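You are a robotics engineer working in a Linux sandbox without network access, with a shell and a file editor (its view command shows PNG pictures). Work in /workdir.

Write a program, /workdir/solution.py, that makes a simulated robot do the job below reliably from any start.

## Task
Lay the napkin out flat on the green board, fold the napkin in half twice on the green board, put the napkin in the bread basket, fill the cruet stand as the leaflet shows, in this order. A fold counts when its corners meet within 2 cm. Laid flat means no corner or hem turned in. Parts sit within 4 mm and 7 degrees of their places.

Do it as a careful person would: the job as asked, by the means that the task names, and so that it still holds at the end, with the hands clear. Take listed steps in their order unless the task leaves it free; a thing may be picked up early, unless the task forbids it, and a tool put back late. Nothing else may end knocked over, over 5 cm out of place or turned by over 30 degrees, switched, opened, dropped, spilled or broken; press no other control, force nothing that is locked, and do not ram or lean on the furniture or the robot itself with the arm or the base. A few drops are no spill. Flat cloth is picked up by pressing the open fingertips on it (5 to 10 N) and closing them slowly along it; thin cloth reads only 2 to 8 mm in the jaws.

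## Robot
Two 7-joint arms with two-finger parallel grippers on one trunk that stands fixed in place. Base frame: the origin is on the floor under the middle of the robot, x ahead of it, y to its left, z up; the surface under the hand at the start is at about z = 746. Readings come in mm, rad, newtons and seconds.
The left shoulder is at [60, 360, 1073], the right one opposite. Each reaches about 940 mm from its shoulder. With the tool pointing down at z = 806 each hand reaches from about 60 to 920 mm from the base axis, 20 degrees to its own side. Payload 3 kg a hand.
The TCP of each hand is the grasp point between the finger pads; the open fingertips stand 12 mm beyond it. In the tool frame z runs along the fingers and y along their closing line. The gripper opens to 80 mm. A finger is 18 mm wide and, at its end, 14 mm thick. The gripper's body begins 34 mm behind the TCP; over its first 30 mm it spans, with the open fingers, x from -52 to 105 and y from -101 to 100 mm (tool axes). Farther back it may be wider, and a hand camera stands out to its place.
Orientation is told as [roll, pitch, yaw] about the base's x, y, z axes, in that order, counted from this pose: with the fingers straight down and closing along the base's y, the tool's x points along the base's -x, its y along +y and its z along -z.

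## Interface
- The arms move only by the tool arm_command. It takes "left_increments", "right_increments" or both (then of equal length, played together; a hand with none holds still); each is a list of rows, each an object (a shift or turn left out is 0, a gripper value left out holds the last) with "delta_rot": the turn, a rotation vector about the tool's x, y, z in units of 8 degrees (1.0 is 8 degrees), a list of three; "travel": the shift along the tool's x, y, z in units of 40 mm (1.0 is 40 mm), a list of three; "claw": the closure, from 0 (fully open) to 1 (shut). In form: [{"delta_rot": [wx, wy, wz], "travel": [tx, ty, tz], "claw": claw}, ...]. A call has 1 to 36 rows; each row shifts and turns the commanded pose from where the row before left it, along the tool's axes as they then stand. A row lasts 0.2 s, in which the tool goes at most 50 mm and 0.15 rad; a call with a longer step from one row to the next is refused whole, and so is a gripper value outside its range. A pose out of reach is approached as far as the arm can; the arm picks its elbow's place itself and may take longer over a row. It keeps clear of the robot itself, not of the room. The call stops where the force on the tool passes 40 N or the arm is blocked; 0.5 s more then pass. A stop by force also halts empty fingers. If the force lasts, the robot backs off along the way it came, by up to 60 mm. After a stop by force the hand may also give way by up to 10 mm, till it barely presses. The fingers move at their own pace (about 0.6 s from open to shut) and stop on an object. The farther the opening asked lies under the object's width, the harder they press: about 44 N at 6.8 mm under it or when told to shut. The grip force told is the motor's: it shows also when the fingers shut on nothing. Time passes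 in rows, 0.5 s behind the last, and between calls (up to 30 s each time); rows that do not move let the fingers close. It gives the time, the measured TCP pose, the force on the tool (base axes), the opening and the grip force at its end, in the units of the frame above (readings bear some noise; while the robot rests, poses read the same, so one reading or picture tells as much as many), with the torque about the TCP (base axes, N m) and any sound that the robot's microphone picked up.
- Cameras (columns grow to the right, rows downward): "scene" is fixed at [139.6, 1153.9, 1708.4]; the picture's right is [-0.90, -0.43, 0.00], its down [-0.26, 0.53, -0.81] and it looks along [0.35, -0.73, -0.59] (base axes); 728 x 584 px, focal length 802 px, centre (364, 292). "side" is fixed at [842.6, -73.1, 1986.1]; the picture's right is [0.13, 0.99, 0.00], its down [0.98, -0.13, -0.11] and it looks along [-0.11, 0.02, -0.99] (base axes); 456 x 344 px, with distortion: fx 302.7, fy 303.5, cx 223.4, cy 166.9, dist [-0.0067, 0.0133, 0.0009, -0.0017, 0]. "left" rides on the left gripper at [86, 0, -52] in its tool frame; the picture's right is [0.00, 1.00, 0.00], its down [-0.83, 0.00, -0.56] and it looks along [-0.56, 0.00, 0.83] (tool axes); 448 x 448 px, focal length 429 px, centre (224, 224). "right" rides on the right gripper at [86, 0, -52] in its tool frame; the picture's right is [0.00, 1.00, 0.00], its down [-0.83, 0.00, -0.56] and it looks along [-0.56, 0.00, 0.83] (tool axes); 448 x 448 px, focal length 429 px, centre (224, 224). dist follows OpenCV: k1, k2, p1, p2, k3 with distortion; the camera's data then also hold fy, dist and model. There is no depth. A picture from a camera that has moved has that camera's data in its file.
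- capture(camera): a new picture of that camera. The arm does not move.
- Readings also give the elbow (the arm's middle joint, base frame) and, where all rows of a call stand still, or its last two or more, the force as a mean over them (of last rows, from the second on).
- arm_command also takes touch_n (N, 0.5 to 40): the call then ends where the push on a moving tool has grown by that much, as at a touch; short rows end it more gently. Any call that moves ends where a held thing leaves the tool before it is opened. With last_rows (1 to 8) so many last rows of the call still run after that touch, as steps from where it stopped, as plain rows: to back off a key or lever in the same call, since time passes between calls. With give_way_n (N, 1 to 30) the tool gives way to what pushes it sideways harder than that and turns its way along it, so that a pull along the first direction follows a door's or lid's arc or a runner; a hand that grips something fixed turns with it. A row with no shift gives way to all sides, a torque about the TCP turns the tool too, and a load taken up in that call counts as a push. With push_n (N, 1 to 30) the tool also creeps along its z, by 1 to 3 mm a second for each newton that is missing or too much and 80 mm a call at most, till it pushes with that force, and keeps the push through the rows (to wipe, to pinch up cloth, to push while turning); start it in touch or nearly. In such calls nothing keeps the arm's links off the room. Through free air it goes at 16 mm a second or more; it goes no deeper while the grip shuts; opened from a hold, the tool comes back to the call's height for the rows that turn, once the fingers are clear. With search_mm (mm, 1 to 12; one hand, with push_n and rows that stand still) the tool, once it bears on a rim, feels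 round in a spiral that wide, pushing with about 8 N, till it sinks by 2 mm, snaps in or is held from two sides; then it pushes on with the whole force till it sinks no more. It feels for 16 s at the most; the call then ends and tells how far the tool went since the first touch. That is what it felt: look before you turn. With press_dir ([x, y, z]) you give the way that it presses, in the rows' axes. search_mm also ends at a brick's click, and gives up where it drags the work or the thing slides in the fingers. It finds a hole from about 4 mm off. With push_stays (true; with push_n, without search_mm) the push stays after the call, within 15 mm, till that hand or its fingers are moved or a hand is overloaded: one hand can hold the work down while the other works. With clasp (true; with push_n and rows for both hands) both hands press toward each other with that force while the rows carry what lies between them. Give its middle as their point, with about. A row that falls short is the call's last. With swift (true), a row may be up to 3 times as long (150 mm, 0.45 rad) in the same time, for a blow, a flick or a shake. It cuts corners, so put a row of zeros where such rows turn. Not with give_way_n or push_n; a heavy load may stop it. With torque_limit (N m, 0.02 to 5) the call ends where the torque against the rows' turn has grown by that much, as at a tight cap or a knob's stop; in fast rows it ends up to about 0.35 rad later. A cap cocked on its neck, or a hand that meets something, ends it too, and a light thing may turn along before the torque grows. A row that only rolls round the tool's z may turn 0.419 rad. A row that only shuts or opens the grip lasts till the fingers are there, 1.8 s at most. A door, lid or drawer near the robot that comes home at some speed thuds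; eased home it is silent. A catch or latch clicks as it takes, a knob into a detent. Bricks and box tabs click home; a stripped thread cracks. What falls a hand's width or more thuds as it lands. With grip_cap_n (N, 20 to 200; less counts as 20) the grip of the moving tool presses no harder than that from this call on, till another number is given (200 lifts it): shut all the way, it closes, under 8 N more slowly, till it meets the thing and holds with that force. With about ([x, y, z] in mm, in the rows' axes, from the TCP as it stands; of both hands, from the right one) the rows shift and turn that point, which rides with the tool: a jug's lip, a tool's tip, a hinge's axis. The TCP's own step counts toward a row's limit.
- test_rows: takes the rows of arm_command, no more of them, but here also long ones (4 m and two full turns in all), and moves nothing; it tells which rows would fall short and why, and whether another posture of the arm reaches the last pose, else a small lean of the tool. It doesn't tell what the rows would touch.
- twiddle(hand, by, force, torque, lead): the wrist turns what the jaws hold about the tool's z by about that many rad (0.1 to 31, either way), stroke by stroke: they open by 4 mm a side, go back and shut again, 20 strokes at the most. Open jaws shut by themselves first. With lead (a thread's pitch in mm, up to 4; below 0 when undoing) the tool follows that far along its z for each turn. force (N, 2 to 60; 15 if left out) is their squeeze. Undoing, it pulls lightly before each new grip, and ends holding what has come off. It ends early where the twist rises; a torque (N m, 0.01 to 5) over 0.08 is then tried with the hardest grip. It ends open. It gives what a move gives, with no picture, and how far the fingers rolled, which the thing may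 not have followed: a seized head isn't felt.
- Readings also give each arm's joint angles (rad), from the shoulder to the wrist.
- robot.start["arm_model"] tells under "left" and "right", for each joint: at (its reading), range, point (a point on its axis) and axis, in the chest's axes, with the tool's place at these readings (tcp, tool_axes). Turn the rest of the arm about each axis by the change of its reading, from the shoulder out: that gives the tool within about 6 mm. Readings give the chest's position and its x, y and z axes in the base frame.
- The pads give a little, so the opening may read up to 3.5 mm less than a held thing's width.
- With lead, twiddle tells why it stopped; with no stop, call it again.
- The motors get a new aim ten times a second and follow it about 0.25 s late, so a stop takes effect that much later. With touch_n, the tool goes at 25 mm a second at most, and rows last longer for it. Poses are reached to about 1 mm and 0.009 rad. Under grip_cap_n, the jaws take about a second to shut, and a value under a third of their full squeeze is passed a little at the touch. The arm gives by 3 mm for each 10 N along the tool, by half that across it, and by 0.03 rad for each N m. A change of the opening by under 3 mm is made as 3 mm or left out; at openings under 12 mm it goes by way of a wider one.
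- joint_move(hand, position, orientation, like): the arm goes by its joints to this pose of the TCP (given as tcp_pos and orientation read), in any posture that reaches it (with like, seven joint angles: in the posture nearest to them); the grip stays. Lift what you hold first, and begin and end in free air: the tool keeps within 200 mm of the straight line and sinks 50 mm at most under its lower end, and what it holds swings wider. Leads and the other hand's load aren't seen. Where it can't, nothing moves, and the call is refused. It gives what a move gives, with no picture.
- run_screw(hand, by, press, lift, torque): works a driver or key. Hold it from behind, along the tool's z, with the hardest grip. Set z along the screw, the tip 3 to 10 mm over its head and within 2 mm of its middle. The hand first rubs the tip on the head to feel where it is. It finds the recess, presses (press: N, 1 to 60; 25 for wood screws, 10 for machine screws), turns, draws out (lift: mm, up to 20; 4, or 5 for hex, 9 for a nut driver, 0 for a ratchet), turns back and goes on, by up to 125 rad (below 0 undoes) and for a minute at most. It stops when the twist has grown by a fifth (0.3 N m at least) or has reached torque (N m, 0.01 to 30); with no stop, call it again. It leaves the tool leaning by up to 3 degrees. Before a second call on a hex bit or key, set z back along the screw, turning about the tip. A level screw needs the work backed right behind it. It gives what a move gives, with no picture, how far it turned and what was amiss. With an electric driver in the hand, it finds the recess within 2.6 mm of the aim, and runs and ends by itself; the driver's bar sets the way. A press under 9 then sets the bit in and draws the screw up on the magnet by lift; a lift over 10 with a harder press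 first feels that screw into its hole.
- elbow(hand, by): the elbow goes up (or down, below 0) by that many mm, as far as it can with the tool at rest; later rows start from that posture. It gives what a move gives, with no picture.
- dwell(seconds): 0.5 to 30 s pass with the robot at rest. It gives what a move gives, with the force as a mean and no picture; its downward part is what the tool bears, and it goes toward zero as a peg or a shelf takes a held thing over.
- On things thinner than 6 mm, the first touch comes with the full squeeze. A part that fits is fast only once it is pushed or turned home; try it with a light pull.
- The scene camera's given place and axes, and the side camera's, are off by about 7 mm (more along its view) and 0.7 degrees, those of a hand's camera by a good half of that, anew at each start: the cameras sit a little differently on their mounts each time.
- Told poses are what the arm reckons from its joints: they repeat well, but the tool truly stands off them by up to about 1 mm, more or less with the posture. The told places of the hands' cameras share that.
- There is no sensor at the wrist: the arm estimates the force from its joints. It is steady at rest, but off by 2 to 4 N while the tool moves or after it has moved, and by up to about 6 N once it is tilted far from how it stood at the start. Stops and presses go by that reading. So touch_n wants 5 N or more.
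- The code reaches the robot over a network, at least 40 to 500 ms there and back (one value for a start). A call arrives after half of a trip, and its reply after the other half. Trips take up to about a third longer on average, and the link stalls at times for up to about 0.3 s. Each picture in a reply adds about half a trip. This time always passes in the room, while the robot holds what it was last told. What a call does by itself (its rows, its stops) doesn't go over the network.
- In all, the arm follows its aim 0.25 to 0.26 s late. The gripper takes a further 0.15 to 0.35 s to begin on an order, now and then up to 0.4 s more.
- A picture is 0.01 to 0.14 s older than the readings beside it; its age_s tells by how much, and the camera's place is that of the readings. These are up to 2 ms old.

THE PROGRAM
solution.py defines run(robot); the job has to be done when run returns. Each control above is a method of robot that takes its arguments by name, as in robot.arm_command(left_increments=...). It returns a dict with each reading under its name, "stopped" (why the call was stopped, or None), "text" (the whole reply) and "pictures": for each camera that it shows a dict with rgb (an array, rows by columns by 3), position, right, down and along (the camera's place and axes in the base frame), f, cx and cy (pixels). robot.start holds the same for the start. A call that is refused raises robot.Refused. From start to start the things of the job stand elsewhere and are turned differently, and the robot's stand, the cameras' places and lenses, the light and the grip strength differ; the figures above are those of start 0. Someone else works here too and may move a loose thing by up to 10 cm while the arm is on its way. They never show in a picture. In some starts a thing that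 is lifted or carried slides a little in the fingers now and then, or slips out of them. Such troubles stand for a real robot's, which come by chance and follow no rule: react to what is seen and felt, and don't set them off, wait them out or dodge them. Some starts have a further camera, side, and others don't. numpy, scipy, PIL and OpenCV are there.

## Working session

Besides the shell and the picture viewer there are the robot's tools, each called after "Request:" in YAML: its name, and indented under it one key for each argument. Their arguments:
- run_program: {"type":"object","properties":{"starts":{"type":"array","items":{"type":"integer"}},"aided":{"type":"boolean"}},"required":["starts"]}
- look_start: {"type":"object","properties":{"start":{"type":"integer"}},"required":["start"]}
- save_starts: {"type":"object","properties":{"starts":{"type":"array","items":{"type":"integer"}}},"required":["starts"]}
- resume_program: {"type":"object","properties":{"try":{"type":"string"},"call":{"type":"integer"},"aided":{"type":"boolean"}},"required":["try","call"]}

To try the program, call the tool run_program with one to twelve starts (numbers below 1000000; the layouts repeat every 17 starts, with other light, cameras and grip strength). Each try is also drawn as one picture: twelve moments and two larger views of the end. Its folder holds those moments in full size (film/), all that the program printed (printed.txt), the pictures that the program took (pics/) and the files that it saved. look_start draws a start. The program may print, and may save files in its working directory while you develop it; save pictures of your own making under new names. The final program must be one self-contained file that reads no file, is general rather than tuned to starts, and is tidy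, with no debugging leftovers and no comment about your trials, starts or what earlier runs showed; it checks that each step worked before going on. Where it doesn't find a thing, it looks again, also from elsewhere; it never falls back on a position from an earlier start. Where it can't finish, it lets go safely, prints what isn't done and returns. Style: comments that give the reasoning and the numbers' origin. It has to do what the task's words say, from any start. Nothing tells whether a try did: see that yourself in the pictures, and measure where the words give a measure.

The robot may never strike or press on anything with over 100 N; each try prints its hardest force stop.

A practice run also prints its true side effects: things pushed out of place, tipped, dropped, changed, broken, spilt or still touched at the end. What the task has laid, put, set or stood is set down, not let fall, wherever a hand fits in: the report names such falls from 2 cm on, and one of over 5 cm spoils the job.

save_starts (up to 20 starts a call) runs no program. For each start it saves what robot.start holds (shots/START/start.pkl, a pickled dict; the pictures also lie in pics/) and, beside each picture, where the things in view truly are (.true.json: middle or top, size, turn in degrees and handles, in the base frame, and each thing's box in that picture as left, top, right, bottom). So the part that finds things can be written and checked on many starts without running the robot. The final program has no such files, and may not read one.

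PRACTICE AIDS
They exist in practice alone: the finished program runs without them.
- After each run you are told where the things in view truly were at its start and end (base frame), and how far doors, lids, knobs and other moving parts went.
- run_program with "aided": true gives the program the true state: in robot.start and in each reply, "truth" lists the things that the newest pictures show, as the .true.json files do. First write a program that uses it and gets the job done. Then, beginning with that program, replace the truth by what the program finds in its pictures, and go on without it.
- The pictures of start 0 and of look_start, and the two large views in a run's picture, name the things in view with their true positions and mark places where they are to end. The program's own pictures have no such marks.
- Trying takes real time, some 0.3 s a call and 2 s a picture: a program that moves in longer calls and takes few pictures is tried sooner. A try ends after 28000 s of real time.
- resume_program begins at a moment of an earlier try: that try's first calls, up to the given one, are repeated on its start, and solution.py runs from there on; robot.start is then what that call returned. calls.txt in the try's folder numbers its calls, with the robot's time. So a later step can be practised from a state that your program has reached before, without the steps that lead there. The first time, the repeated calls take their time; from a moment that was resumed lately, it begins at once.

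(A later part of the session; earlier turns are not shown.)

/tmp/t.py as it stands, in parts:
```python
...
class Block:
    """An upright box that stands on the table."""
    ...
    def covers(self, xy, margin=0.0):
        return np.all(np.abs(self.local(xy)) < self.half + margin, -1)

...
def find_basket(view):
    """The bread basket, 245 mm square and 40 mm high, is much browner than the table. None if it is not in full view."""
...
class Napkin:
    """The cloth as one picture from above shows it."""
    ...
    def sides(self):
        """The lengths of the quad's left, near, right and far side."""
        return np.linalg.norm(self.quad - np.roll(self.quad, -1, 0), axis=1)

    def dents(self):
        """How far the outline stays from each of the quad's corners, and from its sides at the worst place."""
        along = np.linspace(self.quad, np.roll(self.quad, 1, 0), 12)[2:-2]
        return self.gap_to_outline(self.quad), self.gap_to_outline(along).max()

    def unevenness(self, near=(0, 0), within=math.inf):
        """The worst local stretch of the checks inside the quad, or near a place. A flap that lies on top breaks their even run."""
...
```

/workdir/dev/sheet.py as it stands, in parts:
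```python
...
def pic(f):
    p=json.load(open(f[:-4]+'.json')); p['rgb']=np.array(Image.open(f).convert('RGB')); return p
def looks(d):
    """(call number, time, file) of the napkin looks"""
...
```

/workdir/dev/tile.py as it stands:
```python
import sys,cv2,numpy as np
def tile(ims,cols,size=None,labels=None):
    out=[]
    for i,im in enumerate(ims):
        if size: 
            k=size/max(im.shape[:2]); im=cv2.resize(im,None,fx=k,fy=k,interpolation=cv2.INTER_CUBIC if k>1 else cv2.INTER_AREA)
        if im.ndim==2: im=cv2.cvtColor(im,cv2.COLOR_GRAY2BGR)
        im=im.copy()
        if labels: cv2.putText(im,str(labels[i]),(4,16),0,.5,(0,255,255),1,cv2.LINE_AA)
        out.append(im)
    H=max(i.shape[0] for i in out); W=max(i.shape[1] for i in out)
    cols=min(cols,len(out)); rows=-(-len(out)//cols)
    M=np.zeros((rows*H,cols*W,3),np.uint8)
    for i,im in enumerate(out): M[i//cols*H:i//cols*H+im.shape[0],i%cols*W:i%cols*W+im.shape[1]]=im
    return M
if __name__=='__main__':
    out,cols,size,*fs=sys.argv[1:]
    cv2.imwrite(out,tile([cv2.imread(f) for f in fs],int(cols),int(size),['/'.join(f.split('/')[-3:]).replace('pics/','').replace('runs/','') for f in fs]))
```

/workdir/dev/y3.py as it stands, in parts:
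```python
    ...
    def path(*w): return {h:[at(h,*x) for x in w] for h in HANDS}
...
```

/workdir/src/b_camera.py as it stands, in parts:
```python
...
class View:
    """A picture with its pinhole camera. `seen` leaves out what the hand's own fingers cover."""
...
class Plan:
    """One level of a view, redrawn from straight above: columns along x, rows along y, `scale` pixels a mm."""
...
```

View /workdir/view/a.png

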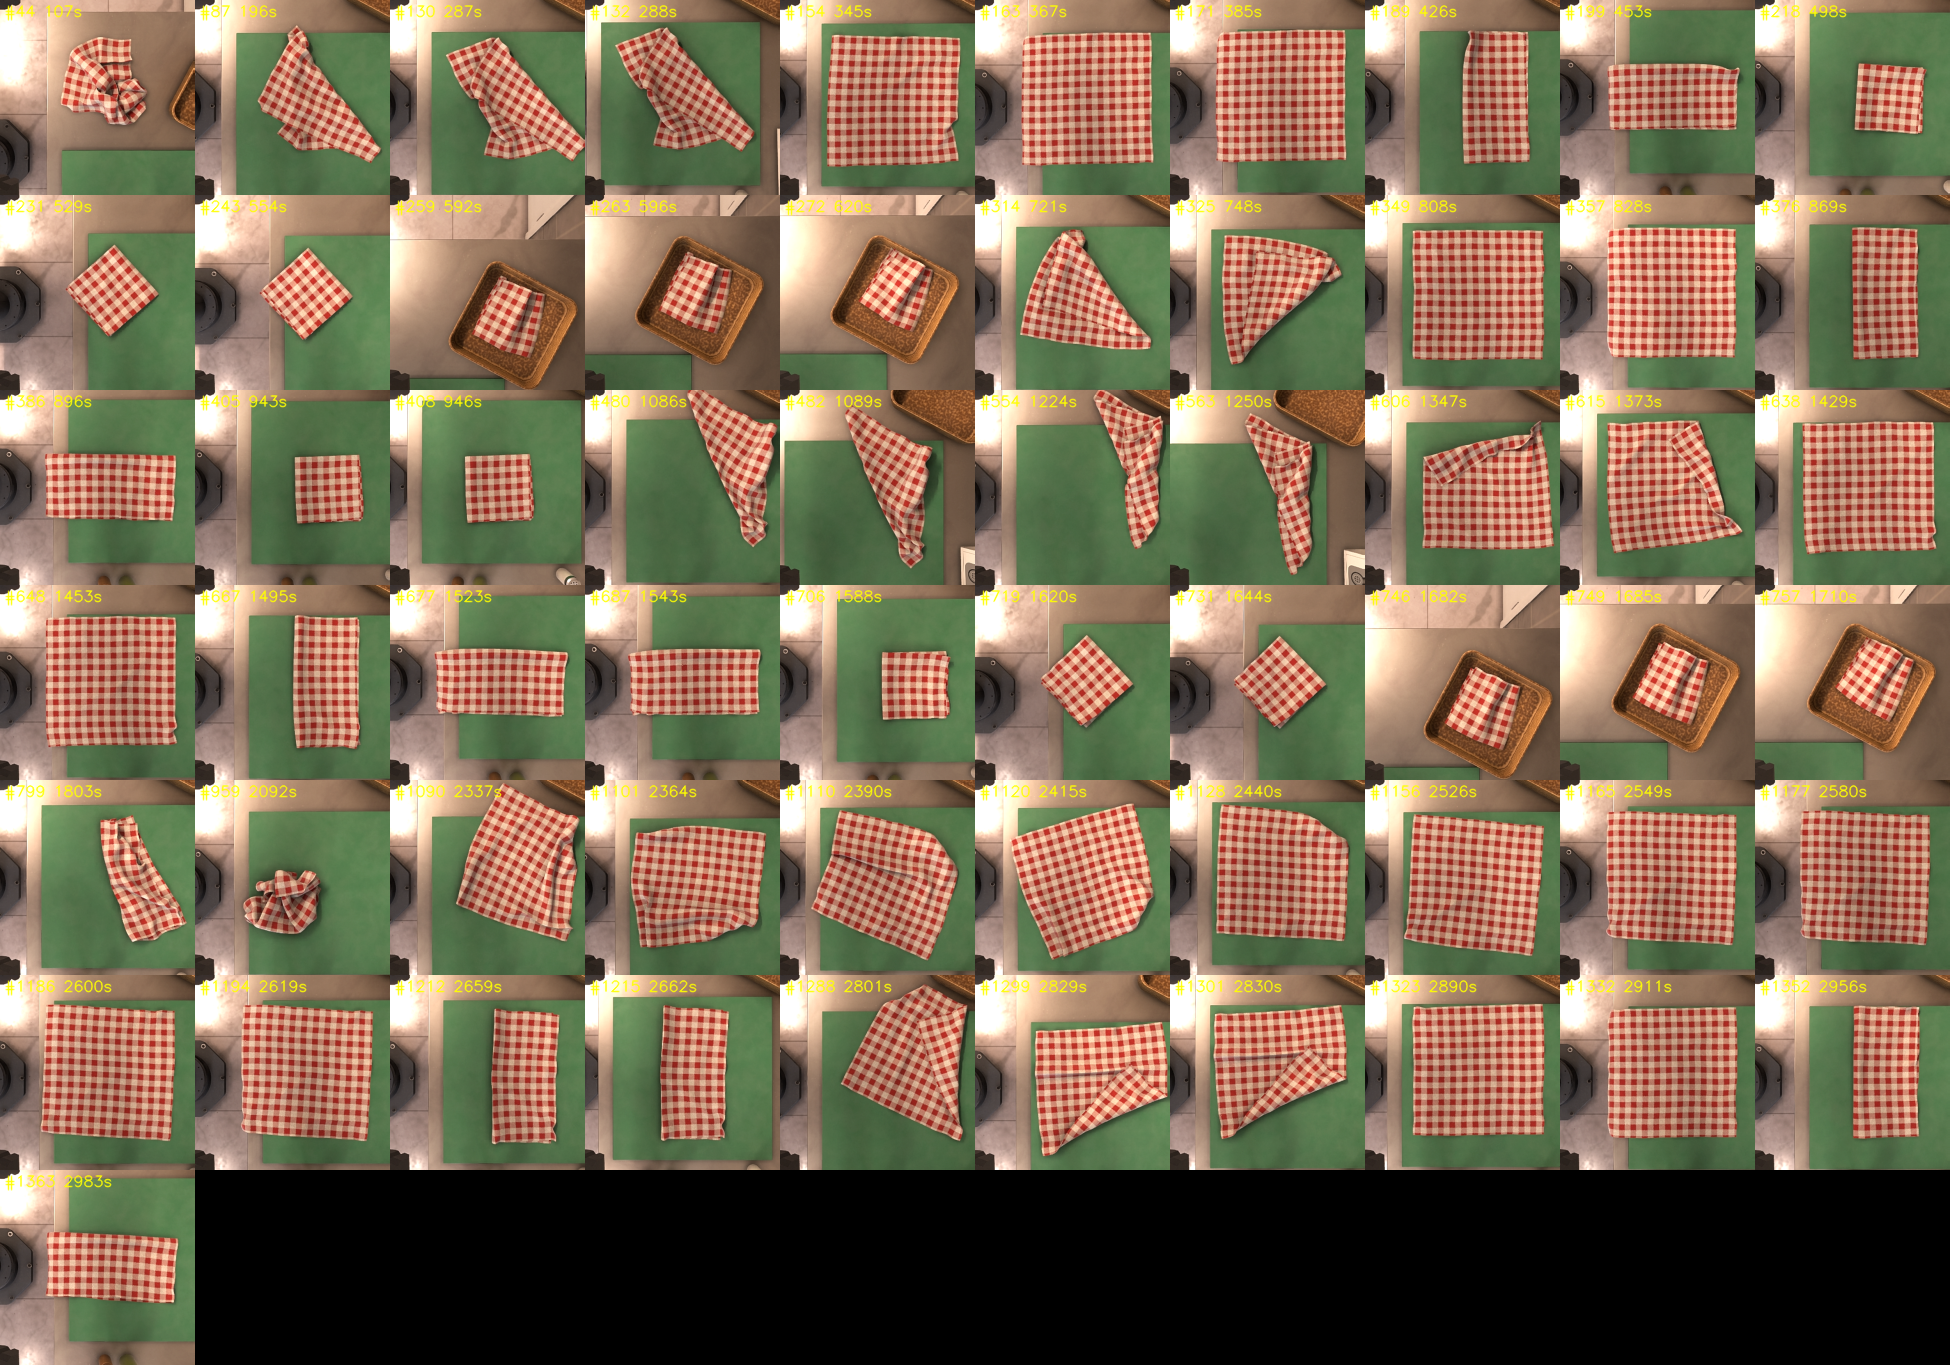

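```bash
cd /workdir && python dev/sheet.py 109_start129 10 195 && cp view/a.png view/b.png && python dev/sheet.py 109_start130 10 195 && cp view/a.png view/c.png && cat > dev/bk.py <<'E'
import sys; sys.path.insert(0,'dev')
from sheet import *
ims=[];names=[]
for d in sorted(glob.glob('runs/109_*')+glob.glob('runs/108_*')+glob.glob('runs/107_*')):
    L=looks(d); prev=-9
    for n,t,f in L:
        p=pic(f); v=S.View(p,opening=80)
        if v.position[1]>-150 or t<300: continue
        b=S.find_basket(v)
        if not b: continue
        N=S.Napkin(v,S.Block((600,500),0,(205,210),746))
        if not N.area or not b.covers(N.outline,10).all() or n-prev<15: continue
        prev=n
        P=S.Plan(v,b.centre,150,747,1.3); ims.append(np.clip(P.rgb*1.15,0,255).astype(np.uint8)[...,::-1].copy()); names.append(d[5:].replace('start','')+' #%d'%n)
        print(names[-1],f,N.sides().round(),round(N.unevenness(),2),[round(N.unevenness(c,70),2) for c in N.quad],N.dents()[0].round(),round(N.dents()[1]))
cv2.imwrite('view/a.png',tile(ims,7,280,names))
E
python dev/bk.py
```

```text
78
46
107_100 #239 runs/107_start100/pics/281_right.png [159. 161. 161. 162.] 0.22 [np.float64(0.22), np.float64(0.13), np.float64(0.21), np.float64(0.12)] [3. 1. 8. 3.] 3
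107_102 #200 runs/107_start102/pics/238_right.png [147. 162. 168. 157.] 6.5 [np.float64(6.5), np.float64(0.3), np.float64(0.15), np.float64(0.38)] [ 1. 16.  1.  8.] 4
107_104 #238 runs/107_start104/pics/276_right.png [160. 160. 157. 162.] 0.18 [np.float64(0.18), np.float64(0.08), np.float64(0.1), np.float64(0.12)] [4. 1. 2. 2.] 4
107_105 #193 runs/107_start105/pics/230_right.png [159. 169. 170. 170.] 0.19 [np.float64(0.16), np.float64(0.18), np.float64(0.1), np.float64(0.19)] [0. 8. 3. 5.] 5
107_107 #203 runs/107_start107/pics/241_right.png [175. 159. 156. 171.] 0.19 [np.float64(0.09), np.float64(0.16), np.float64(0.13), np.float64(0.19)] [1. 7. 2. 6.] 4
107_110 #222 runs/107_start110/pics/262_right.png [168. 162. 167. 167.] 0.18 [np.float64(0.18), np.float64(0.17), np.float64(0.14), np.float64(0.13)] [ 3. 12.  7.  4.] 4
107_111 #190 runs/107_start111/pics/227_right.png [165. 173. 166. 161.] 0.23 [np.float64(0.23), np.float64(0.14), np.float64(0.23), np.float64(0.14)] [ 4. 10.  8.  3.] 3
107_98 #251 runs/107_start98/pics/292_right.png [158. 171. 168. 151.] 0.19 [np.float64(0.16), np.float64(0.08), np.float64(0.14), np.float64(0.19)] [5. 2. 6. 8.] 5
108_114 #301 runs/108_start114/pics/346_right.png [158. 156. 167. 164.] 0.15 [np.float64(0.11), np.float64(0.14), np.float64(0.15), np.float64(0.15)] [0. 2. 3. 2.] 2
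108_117 #288 runs/108_start117/pics/330_right.png [162. 157. 162. 166.] 0.21 [np.float64(0.2), np.float64(0.09), np.float64(0.21), np.float64(0.12)] [6. 0. 6. 5.] 3
108_118 #312 runs/108_start118/pics/356_right.png [160. 177. 172. 169.] 0.31 [np.float64(0.18), np.float64(0.08), np.float64(0.31), np.float64(0.21)] [ 1.  4. 14.  9.] 3
108_119 #245 runs/108_start119/pics/284_right.png [172. 159. 168. 168.] 0.24 [np.float64(0.08), np.float64(0.18), np.float64(0.12), np.float64(0.24)] [9. 5. 5. 7.] 5
108_120 #219 runs/108_start120/pics/260_right.png [165. 167. 154. 158.] 0.66 [np.float64(0.66), np.float64(0.22), np.float64(0.12), np.float64(0.23)] [6. 5. 1. 0.] 4
108_122 #271 runs/108_start122/pics/313_right.png [148. 158. 151. 151.] 0.17 [np.float64(0.1), np.float64(0.17), np.float64(0.12), np.float64(0.16)] [0. 8. 4. 2.] 3
108_124 #213 runs/108_start124/pics/250_right.png [164. 169. 161. 169.] 0.24 [np.float64(0.14), np.float64(0.1), np.float64(0.24), np.float64(0.13)] [1. 7. 5. 5.] 5
109_125 #438 runs/109_start125/pics/491_right.png [168. 168. 171. 170.] 0.23 [np.float64(0.12), np.float64(0.23), np.float64(0.17), np.float64(0.16)] [2. 3. 3. 3.] 3
109_126 #259 runs/109_start126/pics/304_right.png [163. 167. 133. 167.] 5.56 [np.float64(0.39), np.float64(0.19), np.float64(0.59), np.float64(0.38)] [11.  4.  5.  2.] 5
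109_126 #746 runs/109_start126/pics/810_right.png [165. 166. 138. 166.] 6.41 [np.float64(0.39), np.float64(0.17), np.float64(0.22), np.float64(4.67)] [7. 6. 2. 0.] 3
109_127 #268 runs/109_start127/pics/312_right.png [161. 168. 166. 166.] 0.23 [np.float64(0.14), np.float64(0.09), np.float64(0.23), np.float64(0.12)] [1. 3. 8. 4.] 3
109_128 #279 runs/109_start128/pics/324_right.png [149. 151. 170. 154.] 0.34 [np.float64(0.16), np.float64(0.16), np.float64(0.11), np.float64(0.34)] [1. 1. 1. 3.] 5
109_129 #1463 runs/109_start129/pics/1537_right.png [163. 171. 161. 170.] 0.17 [np.float64(0.17), np.float64(0.15), np.float64(0.1), np.float64(0.16)] [2. 4. 1. 2.] 4
109_130 #898 runs/109_start130/pics/964_right.png [170. 166. 165. 165.] 0.31 [np.float64(0.31), np.float64(0.14), np.float64(0.12), np.float64(0.22)] [7. 1. 2. 1.] 4
109_131 #229 runs/109_start131/pics/271_right.png [151. 164. 170. 150.] 0.47 [np.float64(0.47), np.float64(0.39), np.float64(0.24), np.float64(0.45)] [ 8. 13.  1. 10.] 9
109_132 #261 runs/109_start132/pics/305_right.png [173. 172. 170. 155.] 0.31 [np.float64(0.31), np.float64(0.09), np.float64(0.18), np.float64(0.22)] [5. 1. 4. 9.] 6
109_133 #378 runs/109_start133/pics/429_right.png [162. 174. 180. 152.] 2.81 [np.float64(0.23), np.float64(0.13), np.float64(0.2), np.float64(2.81)] [ 3.  3.  9. 19.] 11
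109_134 #201 runs/109_start134/pics/242_right.png [166. 162. 169. 167.] 0.24 [np.float64(0.14), np.float64(0.12), np.float64(0.24), np.float64(0.13)] [11.  5.  8.  4.] 3
109_135 #194 runs/109_start135/pics/235_right.png [166. 166. 162. 165.] 0.21 [np.float64(0.19), np.float64(0.1), np.float64(0.21), np.float64(0.14)] [12.  8.  9.  2.] 3
109_136 #216 runs/109_start136/pics/254_right.png [163. 161. 167. 168.] 0.2 [np.float64(0.19), np.float64(0.2), np.float64(0.15), np.float64(0.09)] [3. 4. 4. 1.] 5
```

View /workdir/view/a.png

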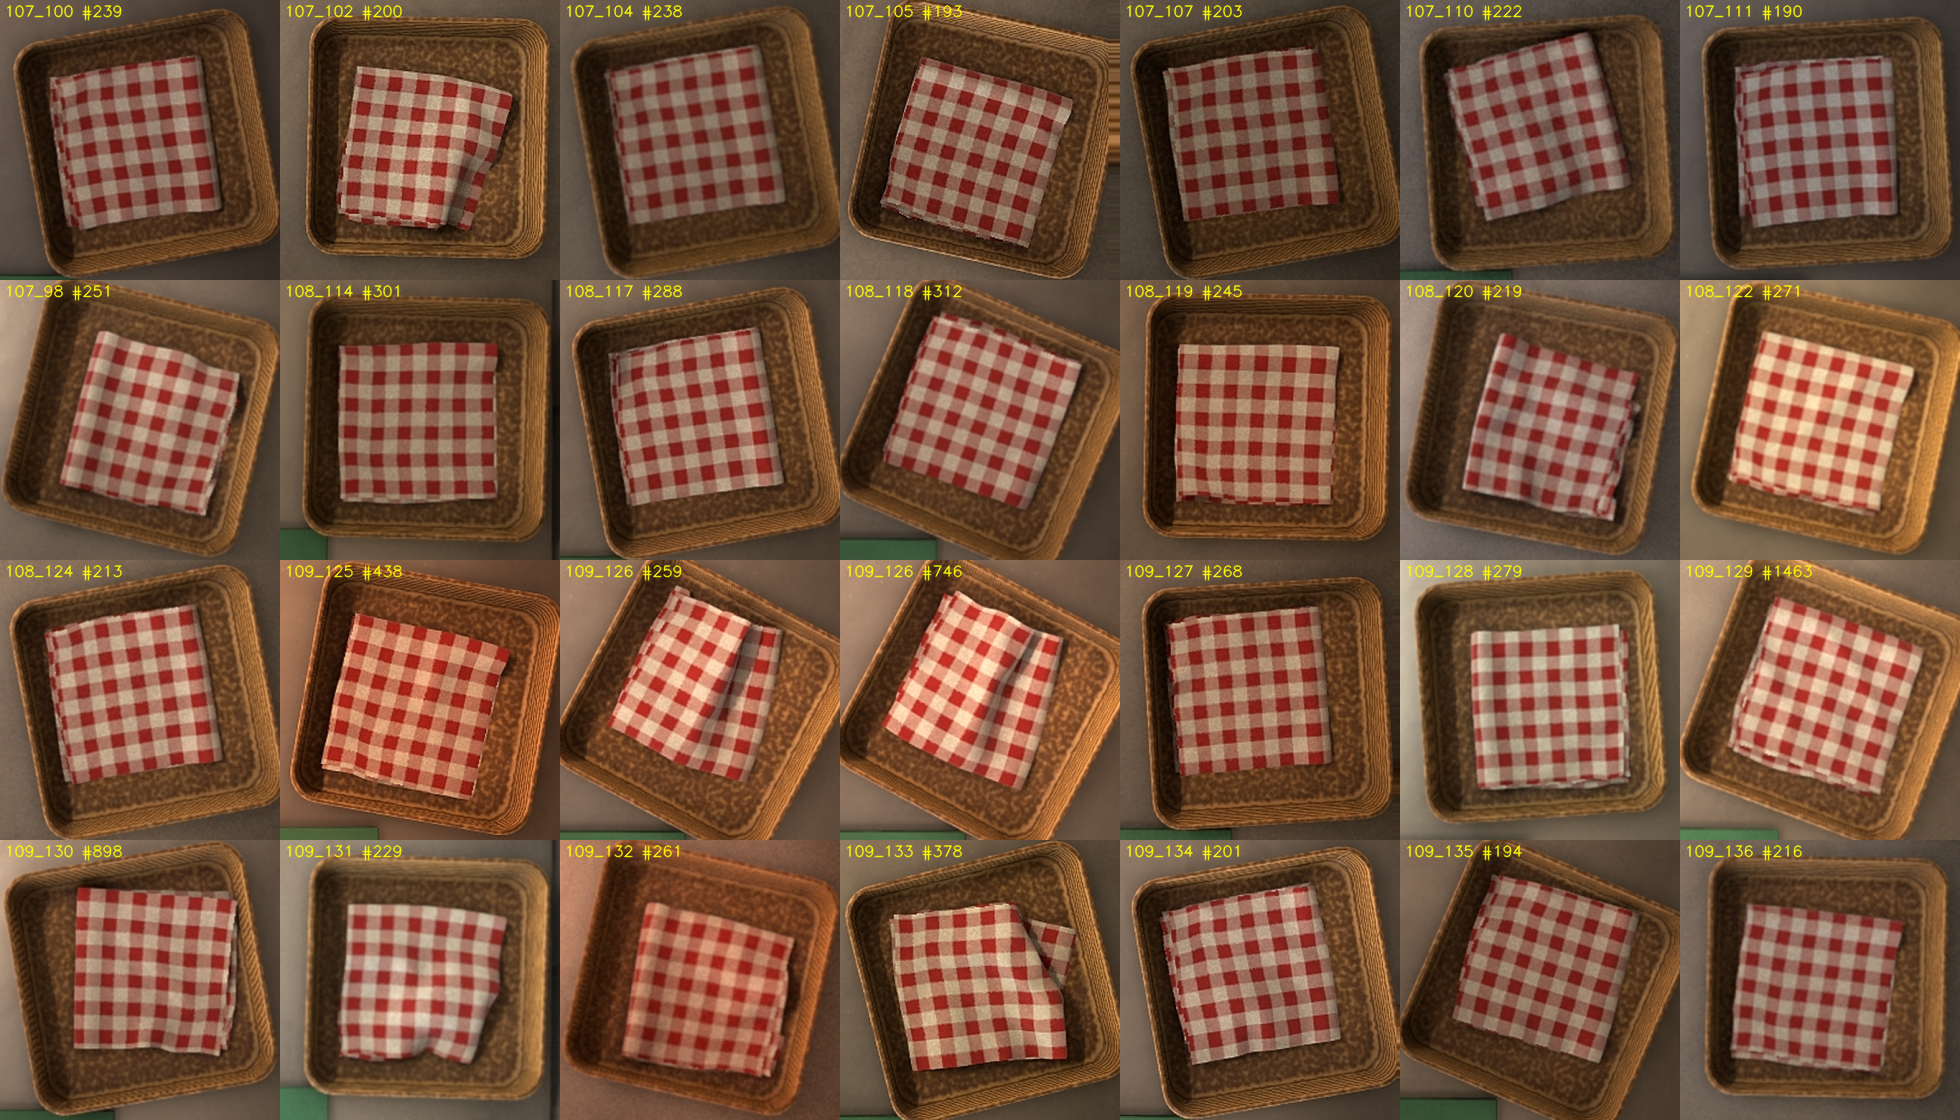

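View /workdir/view/b.png

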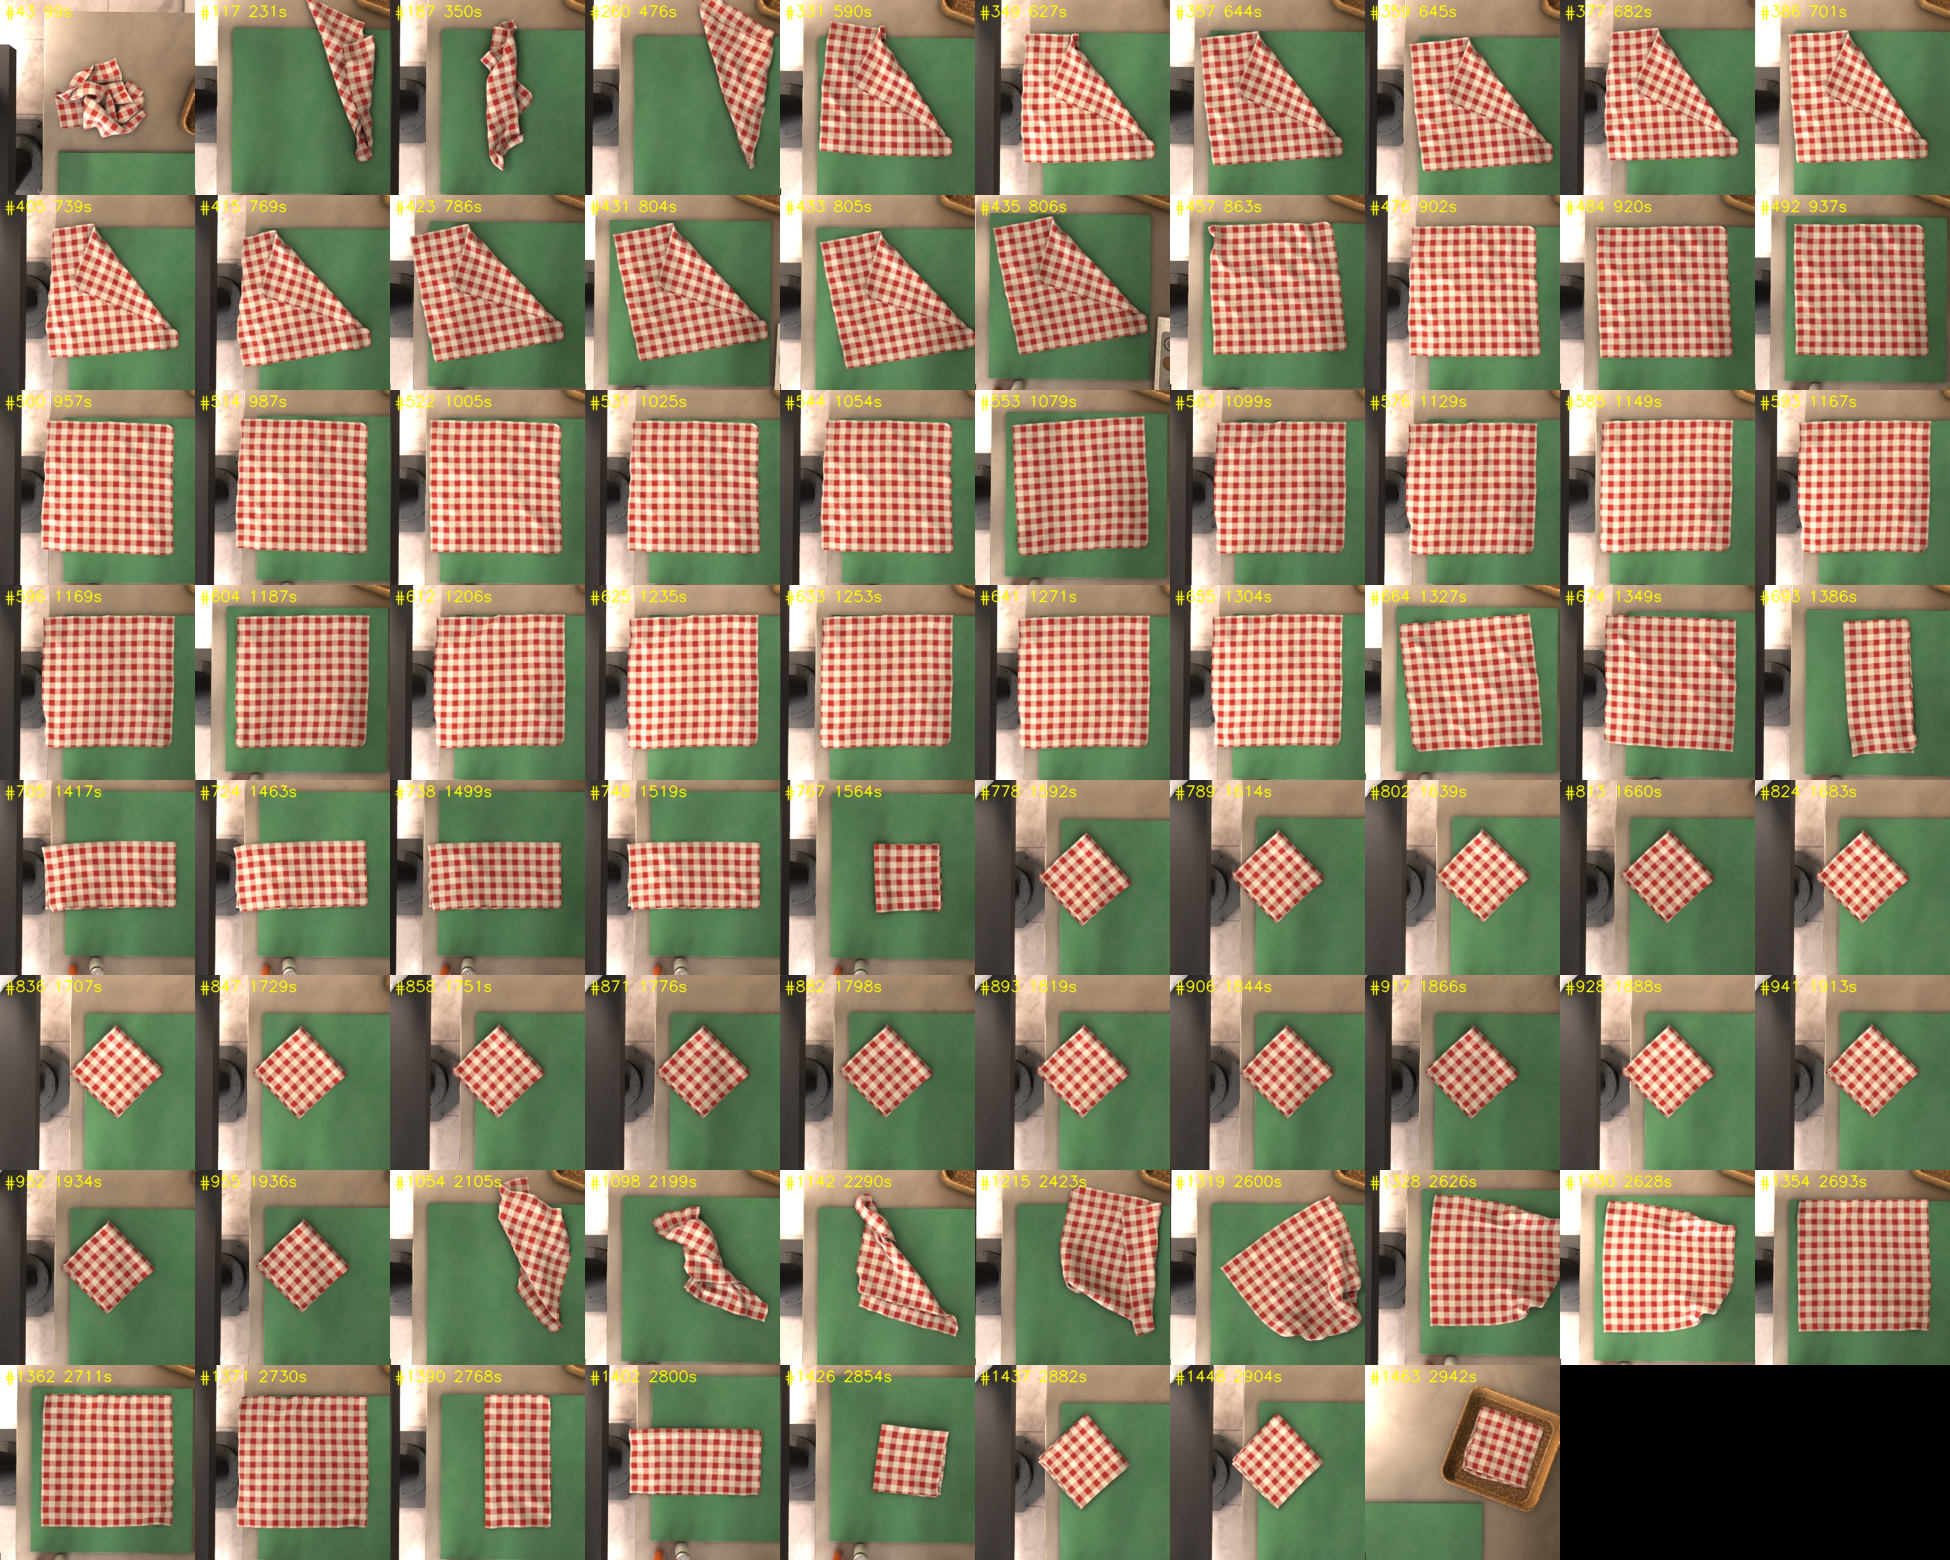

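```bash
cd /workdir && cmp solution.py dev/solution_109.py && wc -l src/*.py solution.py && cat src/h_then_fold.py
```

```text
   166 src/a_motion.py
   155 src/b_camera.py
    85 src/c_body.py
   172 src/d_room.py
   197 src/e_survey.py
   117 src/f_napkin.py
    77 src/f_shape.py
   306 src/g_handle.py
   230 src/h_spread.py
   230 src/h_then_fold.py
   182 src/i_parts.py
   303 src/j_cruet.py
    28 src/z_main.py
  2211 solution.py
  4459 total


# ----------------------------------------------------------------------------- folding and serving

EVEN = 0.9              # the checks of one wavy layer stretch by up to 0.6, those under a flap's edge by 3 and more
ATTEMPTS = 12
# The way of the hands in a fold: beyond the fold line and above the board, in lengths of the free upper half, and the tilt.
# They rise on a bow, a little inside the cloth's length so that the lower half stays put. They sink at about 45 degrees, which
# lays the cloth as fast as it is lowered. A rounder way rolls the fold too far, and on a lower one the cloth lands short.
RISING = ((-0.97, 0.26, 22), (-0.79, 0.56, 20), (-0.48, 0.82, 14), (-0.22, 0.9, 10), (-0.05, 0.92, 18))
SINKING = ((0.28, 0.78, 10), (0.56, 0.56, 6), (0.76, 0.34, 4))
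TIP_OVERHANG = 24.0     # of the packet's corner: the pads get all four layers, and the lowest does not droop and tuck under


def is_folded(napkin, before):
    """Whether the outline is half of the one before, which is given by its left, near, right and far side.

    A layer that misses by 17 mm along the fold's way makes the outline longer by half of that, and wider by all of it if across."""
    sides, (corners, along) = napkin.sides(), napkin.dents()
    longer, wider = sides[::2] - before[::2] / 2, sides[1::2] - before[1::2].max()
    if np.abs(longer).max() < 40:
        debug("folded?", longer, wider, corners, along, napkin.unevenness())
    return (along < 12 and corners.max() < 20 and np.abs(longer).max() < 8.5 and np.abs(wider).max() < 15 and
            napkin.unevenness() < EVEN)


def lies_as(napkin, before):
    """Whether the cloth has kept its shape, but for what droops over the table's edge."""
    return 0.93 < napkin.area / before.area < 1.04 and napkin.dents()[1] < 12


def unbent(quad, lengths):
    """The quad with its near corners where they would lie if they did not droop, given its left and right side."""
    far_left, near_left, near_right, far_right = quad
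    return np.array([far_left, far_left + unit(near_left - far_left) * lengths[0],
                     far_right + unit(near_right - far_right) * lengths[1], far_right])


def reach_beyond(napkin, corner, way, outward):
    """How far the cloth reaches beyond a far corner's expected place, along the fold's way and outward; 0 where it is not seen."""
    def reach(start, along, lines):
        points = start + np.arange(-36, 22)[:, None, None] * along + lines
        cloth, seen = (napkin.plan.at(image, points) > 0.5 for image in (napkin.mask, napkin.plan.seen))
        ends = [end - 36 for end, shown in zip(cloth.sum(0), seen.T) if end and shown[:end + 3].all()]
        return np.median(ends) if ends else 0.0
    ahead = reach(corner, way, np.arange(-54, -11, 3)[:, None] * outward)
    return np.array([ahead, reach(corner + way * ahead, outward, np.arange(-28, -7, 3)[:, None] * way)])


def reach_of(napkin, corner, way):
    """How far the outline passes a corner along a way."""
    ahead, aside = ((napkin.outline - corner) @ rotation(bearing(way))).T
    return ahead[np.abs(aside) < 30].max(initial=0)


class Folder(Spreader):
    """Each fold takes the near edge at the table's front, with all of its layers, and lays it on the far one."""

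    def fold_over(self, napkin, near, far, layers):
        """Take the overhanging hem close to its corners and lay it on the far one. Corners are given by hand.

        Returns where the far corners lay when the hem came down on them."""
        worker = self.worker
        way, width = unit(sum(far[h] - near[h] for h in HANDS)), norm(near["left"] - near["right"])
        # On the strip the hands need all the room there is; its left side is the open one, where the layers may not be flush.
        inset = dict(zip(HANDS, (38, 38) if layers == 1 else (18, 12)))
        starts, ends = ({h: line[h] + (line[other_hand(h)] - line[h]) * inset[h] / width for h in HANDS} for line in (near, far))
        holds = self.scoop({h: self.board.local(xy)[1] for h, xy in starts.items()}, way, 2.1 + 0.75 * layers, layers == 2)
        if holds is None:
            return far
        # What lies in the jaws reaches beyond the fingertips' place once it is let go.
        tails, wider = {h: self.overhang(xy) - 1 for h, xy in starts.items()}, 6 * (layers - 1)

        def arc(hand, along, high, tilt, shift=0.0):
            half = (ends[hand] - starts[hand]) / 2
            free = norm(half) - tails[hand] - 6
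            return holds[hand].at(starts[hand] + half + unit(half) * (6 + along * free) + shift, BOARD_Z + 10 + high * free, tilt, 0,
                                  wider * min(1 + along, 1))
        bow = [{h: arc(h, *station) for h in HANDS} for station in RISING]
        self.place = np.mean([ends[h] * 0.6 + starts[h] * 0.4 for h in HANDS], 0)
        if not self.carry(bow, 18):
            # Laid back the way it came, the cloth is likely to be ready for another try.
            passed = np.argmin([norm((station["right"] - worker.aim["right"])[:3]) for station in bow])
            worker.move({h: [station[h] for station in bow[:passed][::-1]] + path for h, path in self.at_edge(holds, (0, 14, 20, 0)).items()}, 18)
            self.leave_edge(holds)
            return far
        # From here each camera sees a far corner. What the closing jaws have drawn in is missing there, and as much again
        # is added to the tail. The aim must be right before the layers meet, since they hardly slide on each other.
        across = rotation(90) @ way
        moved = {h: np.clip(reach_beyond(Napkin(worker.picture(h), self.board), far[h], way, across * OUTWARD[h]) -
                            reach_beyond(napkin, far[h], way, across * OUTWARD[h]), -16, 3) for h in HANDS}
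        aside = (moved["left"][1] - moved["right"][1]) / 3 * across
        shifts = {h: aside + way * 2.1 * moved[h][0] for h in HANDS}
        line = [{h: arc(h, *station, shifts[h] - way * 4 * (layers - 1)) for h in HANDS} for station in SINKING]
        goals = {h: ends[h] + shifts[h] - way * (tails[h] + 3 * layers) for h in HANDS}
        debug("moved", moved, tails, far)
        debug("  true", truly())
        if self.carry(line, 14) and self.carry([{h: holds[h].at(goals[h], BOARD_Z + 14, -10, 0, wider) for h in HANDS}], 8) or worker.held:
            worker.move({h: holds[h].at(goals[h], BOARD_Z + 15, -1, 36, wider) for h in HANDS}, 5, [0, 36])
            worker.grip(HANDS, [36] * 2)
            worker.held.clear()
            # A hem that still leans on the near finger would rise with it. So that one draws back, then strokes the hem over.
            # It goes no farther, or it would draw the top layer along by that hem.
            debug("  opened", truly())
            stroke = ((-12, 16), (-12, 26), (9, 11 + 3 * layers))
            worker.move({h: [holds[h].at(goals[h] + way * ahead, BOARD_Z + high, 2, 36, wider) for ahead, high in stroke] for h in HANDS}, 6)
            if layers == 2:
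                # On the open side the top layer may have stayed back in a wave, which is brushed out toward the hem.
                debug("  stroked", truly())
                brush = ((5, 30), (-45, 28), (-38, 10), (10, 9))
                worker.move({"left": [holds["left"].at(goals["left"] + way * ahead, BOARD_Z + high, 10, 36, wider) for ahead, high in brush]}, 8)
        worker.move(self.apart({h: raised(worker.aim[h], 50) for h in HANDS}), 20)
        return {h: far[h] + way * moved[h][0] for h in HANDS}

    def fold(self, whole, layers):
        """Fold the flat napkin, or the strip that comes of it, in half. Returns the result, or None if it must be laid flat anew."""
        def ordered(napkin):
            # The strip's open side is the long one that faces away from the robot; it is turned to the left.
            longest = np.argsort(napkin.sides())[2:] if layers == 2 else [0]
            first = max(longest, key=lambda i: (napkin.quad[i] + napkin.quad[i - 3]) @ heading(self.board.yaw + 45))
            return np.roll(napkin.quad, -first, 0), np.roll(napkin.sides(), -first)

        # The left hand's camera must keep off the bottles; the narrow strip is best taken midway between the shoulders.
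        v, leeway = (-37, 10) if layers == 1 else (np.clip(-self.board.centre[1], -95, 25), 15)
        # One layer droops more than two, which may not be flush besides.
        overhang = OVERHANG + (0, 3)[layers - 1]
        napkin, (_, sides), failures, failed, slides = whole, ordered(whole), 0, False, 0
        for _ in range(16):
            shown = ordered(napkin)[0]
            far_left, near_left, near_right, far_right = quad = unbent(shown, sides[::2])
            hem, middle, over = (near_left + near_right) / 2, quad.mean(0), self.overhang([near_left, near_right])
            turn = wrap(self.board.yaw + 90 - bearing(near_left - near_right))
            debug("hem", over, self.board.local(hem), turn, "shown", self.overhang(shown[1:3]))
            if failed and (over - self.overhang(shown[1:3])).max() < 5 and over.max() < 21:
                # A hem that was missed though it stands out stiffly has to reach farther.
                overhang, failed = over.mean() + 6, False
            # Small slides only stretch the cloth, so each one makes the aim less strict.
            if not failed and np.abs(over - overhang).max() < 3 + slides and abs(self.board.local(hem)[1] - v) < leeway + slides:
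                far = self.fold_over(napkin, {"left": near_left, "right": near_right}, {"left": far_left, "right": far_right}, layers)
                failures, failed, slides = failures + 1, True, 0
            elif failed and layers == 1 and failures >= 2:
                # After two misses, another hem is brought to the front.
                self.centre(napkin, self.board.world((-10, -20)), turn + 90)
                return None
            else:
                if layers == 1:
                    choices = self.pairs(napkin, hem + heading(self.board.yaw - turn) * (215 if failed else 95), self.board.yaw - turn)
                else:
                    choices = [{h: middle + unit(middle - hem) * (ahead - 207 * (h == "left")) for h in HANDS} for ahead in (125, 107, 95)]
                # A hem that has been let fall hangs straight down; drawn back onto the table, it straightens.
                goal, failed, slides = self.on_edge(15 if failed else -overhang - 1.5, v), False, slides + (not failed)
                if not (self.slide(choices, middle, goal + rotation(turn) @ (middle - hem), turn) or
                        self.centre(napkin, self.board.world((-35, -35)), turn / 4)):
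                    return None
            napkin = self.see()
            if failed and is_folded(napkin, sides):
                # The first fold leaves the lower half where it was, so a top half that hides its corners has gone too far.
                beyond = [reach_of(napkin, corner, heading(self.board.yaw)) for corner in far.values()]
                debug("beyond", beyond)
                return napkin if layers == 2 or max(beyond) < 20 else None
            if not lies_as(napkin, whole):
                return None
        return None

    def lower_into_basket(self, length, reach):
        """The packet hangs `length` below the fingertips; laid along a diagonal, its tip lies `reach` beyond the middle."""
        worker, basket, plans = self.worker, self.worker.basket, []
        stations = ((reach - 55, length + 55, 35), (reach - 35, length - 5, 35), (reach - 60, length - 30, 35),
                    (reach - 0.55 * length, 0.62 * length, 30), (reach - 0.85 * length, 0.27 * length, 18), (reach - length + 3, 16, 10))
        # The floor is 57 mm wider than the packet; where the reach is short, it lies toward the near side.
        for quarter, nearer in itertools.product(range(-2, 2), (0, 9, 18, 27, 40)):
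            way, yaw = heading(basket.yaw + 45 + 90 * quarter), basket.yaw + 135 + 90 * quarter
            middle, floor = basket.centre + nearer * unit(SHOULDER["right"][:2] - basket.centre), BASKET_Z + nearer / 3
            leans = [reaching("right", by_tip(middle + way * far, floor + high, yaw, way * tilt, way, 0))[4:] for far, high, tilt in stations]
            path = [by_tip(middle + way * far, floor + high, yaw, lean, way, 0) for (far, high, _), lean in zip(stations, leans)]
            path.append(by_tip(middle + way * (reach - length - 10), floor + 16, yaw, leans[-1] - way * 2, way, 34))
            if reach_left("right", np.array(path)).min() > 6 and worker.clearance(np.array(path), 0).min() > 4:
                plans.append((sum(map(norm, leans)) + abs(yaw - 90) / 10 + 10 * nearer, path))
        debug("basket plans", [plan[0] for plan in plans])
        if not plans:
            raise GiveUp("the hand does not reach into the bread basket")
        over, *down, opened_up = min(plans, key=lambda plan: plan[0])[1]
        if self.play([{"right": over}], 25) and self.play([{"right": p} for p in down], 13):
            worker.move({"right": opened_up}, 4, [0, 34])
            worker.grip(["right"], [34] * 3)
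            worker.held.clear()
            worker.move({"right": reaching("right", raised(worker.aim["right"], 70))}, 15)
        self.place = worker.aim["right"][:2]

    def serve(self, folded):
        """Take the packet by the corner where its four layers end, and lay it in the basket. True once it is seen there."""
        worker, packet, loose, tries, failed = self.worker, folded, heading(self.board.yaw + 45), 0, False
        for _ in range(16):
            middle = packet.quad.mean(0)
            tip = max(packet.quad, key=lambda corner: (corner - middle) @ loose)
            turn, reach, loose = wrap(self.board.yaw + 180 - bearing(tip - middle)), norm(tip - middle), -heading(self.board.yaw)
            if not failed and abs(turn) < 7 and abs(self.overhang(tip) - TIP_OVERHANG) < 5:
                v, length = self.board.local(tip)[1], 2 * reach - self.overhang(tip) + 4
                tries, failed = tries + 1, True
                # Four layers read up to 3.5 mm, and more if a corner is doubled.
                if holds := self.scoop({"right": v}, heading(self.board.yaw), 3.2 + 0.6 * tries):
                    lift = ((5, 44, 15), (50, 134, 10), (110, length + 55, 10))
                    if self.carry([{"right": holds["right"].at(self.on_edge(u, v), BOARD_Z + high, tilt)} for u, high, tilt in lift], 20):
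                        self.lower_into_basket(length, reach + 9)
            else:
                if not self.slide([{"right": middle}], middle, self.on_edge(reach + (15 if failed else -TIP_OVERHANG - 2), -60), turn * 1.02):
                    return False
                failed = False
                worker.locate_basket()
            left_at, packet = self.place, self.see()
            worker.basket = find_basket(packet.plan.view) or worker.basket
            debug("in basket", worker.basket.local(packet.quad.mean(0)), packet.sides(), packet.unevenness(), packet.unevenness(packet.nearest(left_at), 70))
            if worker.basket.covers(packet.outline, -4).all():
                # A wave farther in does no harm, but a flap at the loose corner does.
                return np.abs(packet.sides() - SIDE / 2).max() < 22 and packet.unevenness(packet.nearest(left_at), 70) < EVEN
            if not lies_as(packet, folded):
                return False
        return False

    def fold_and_serve(self):
        """Whatever slips or misses its mark, the napkin is laid flat again and the steps are made anew."""
        try:
            for attempt in range(ATTEMPTS):
                strip = self.fold(self.lay_flat(attempt > 0), 1)
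                packet = strip and self.fold(strip, 2)
                if packet and self.serve(packet):
                    return
            raise GiveUp("the napkin does not lie folded in the basket")
        finally:
            self.let_go()
```

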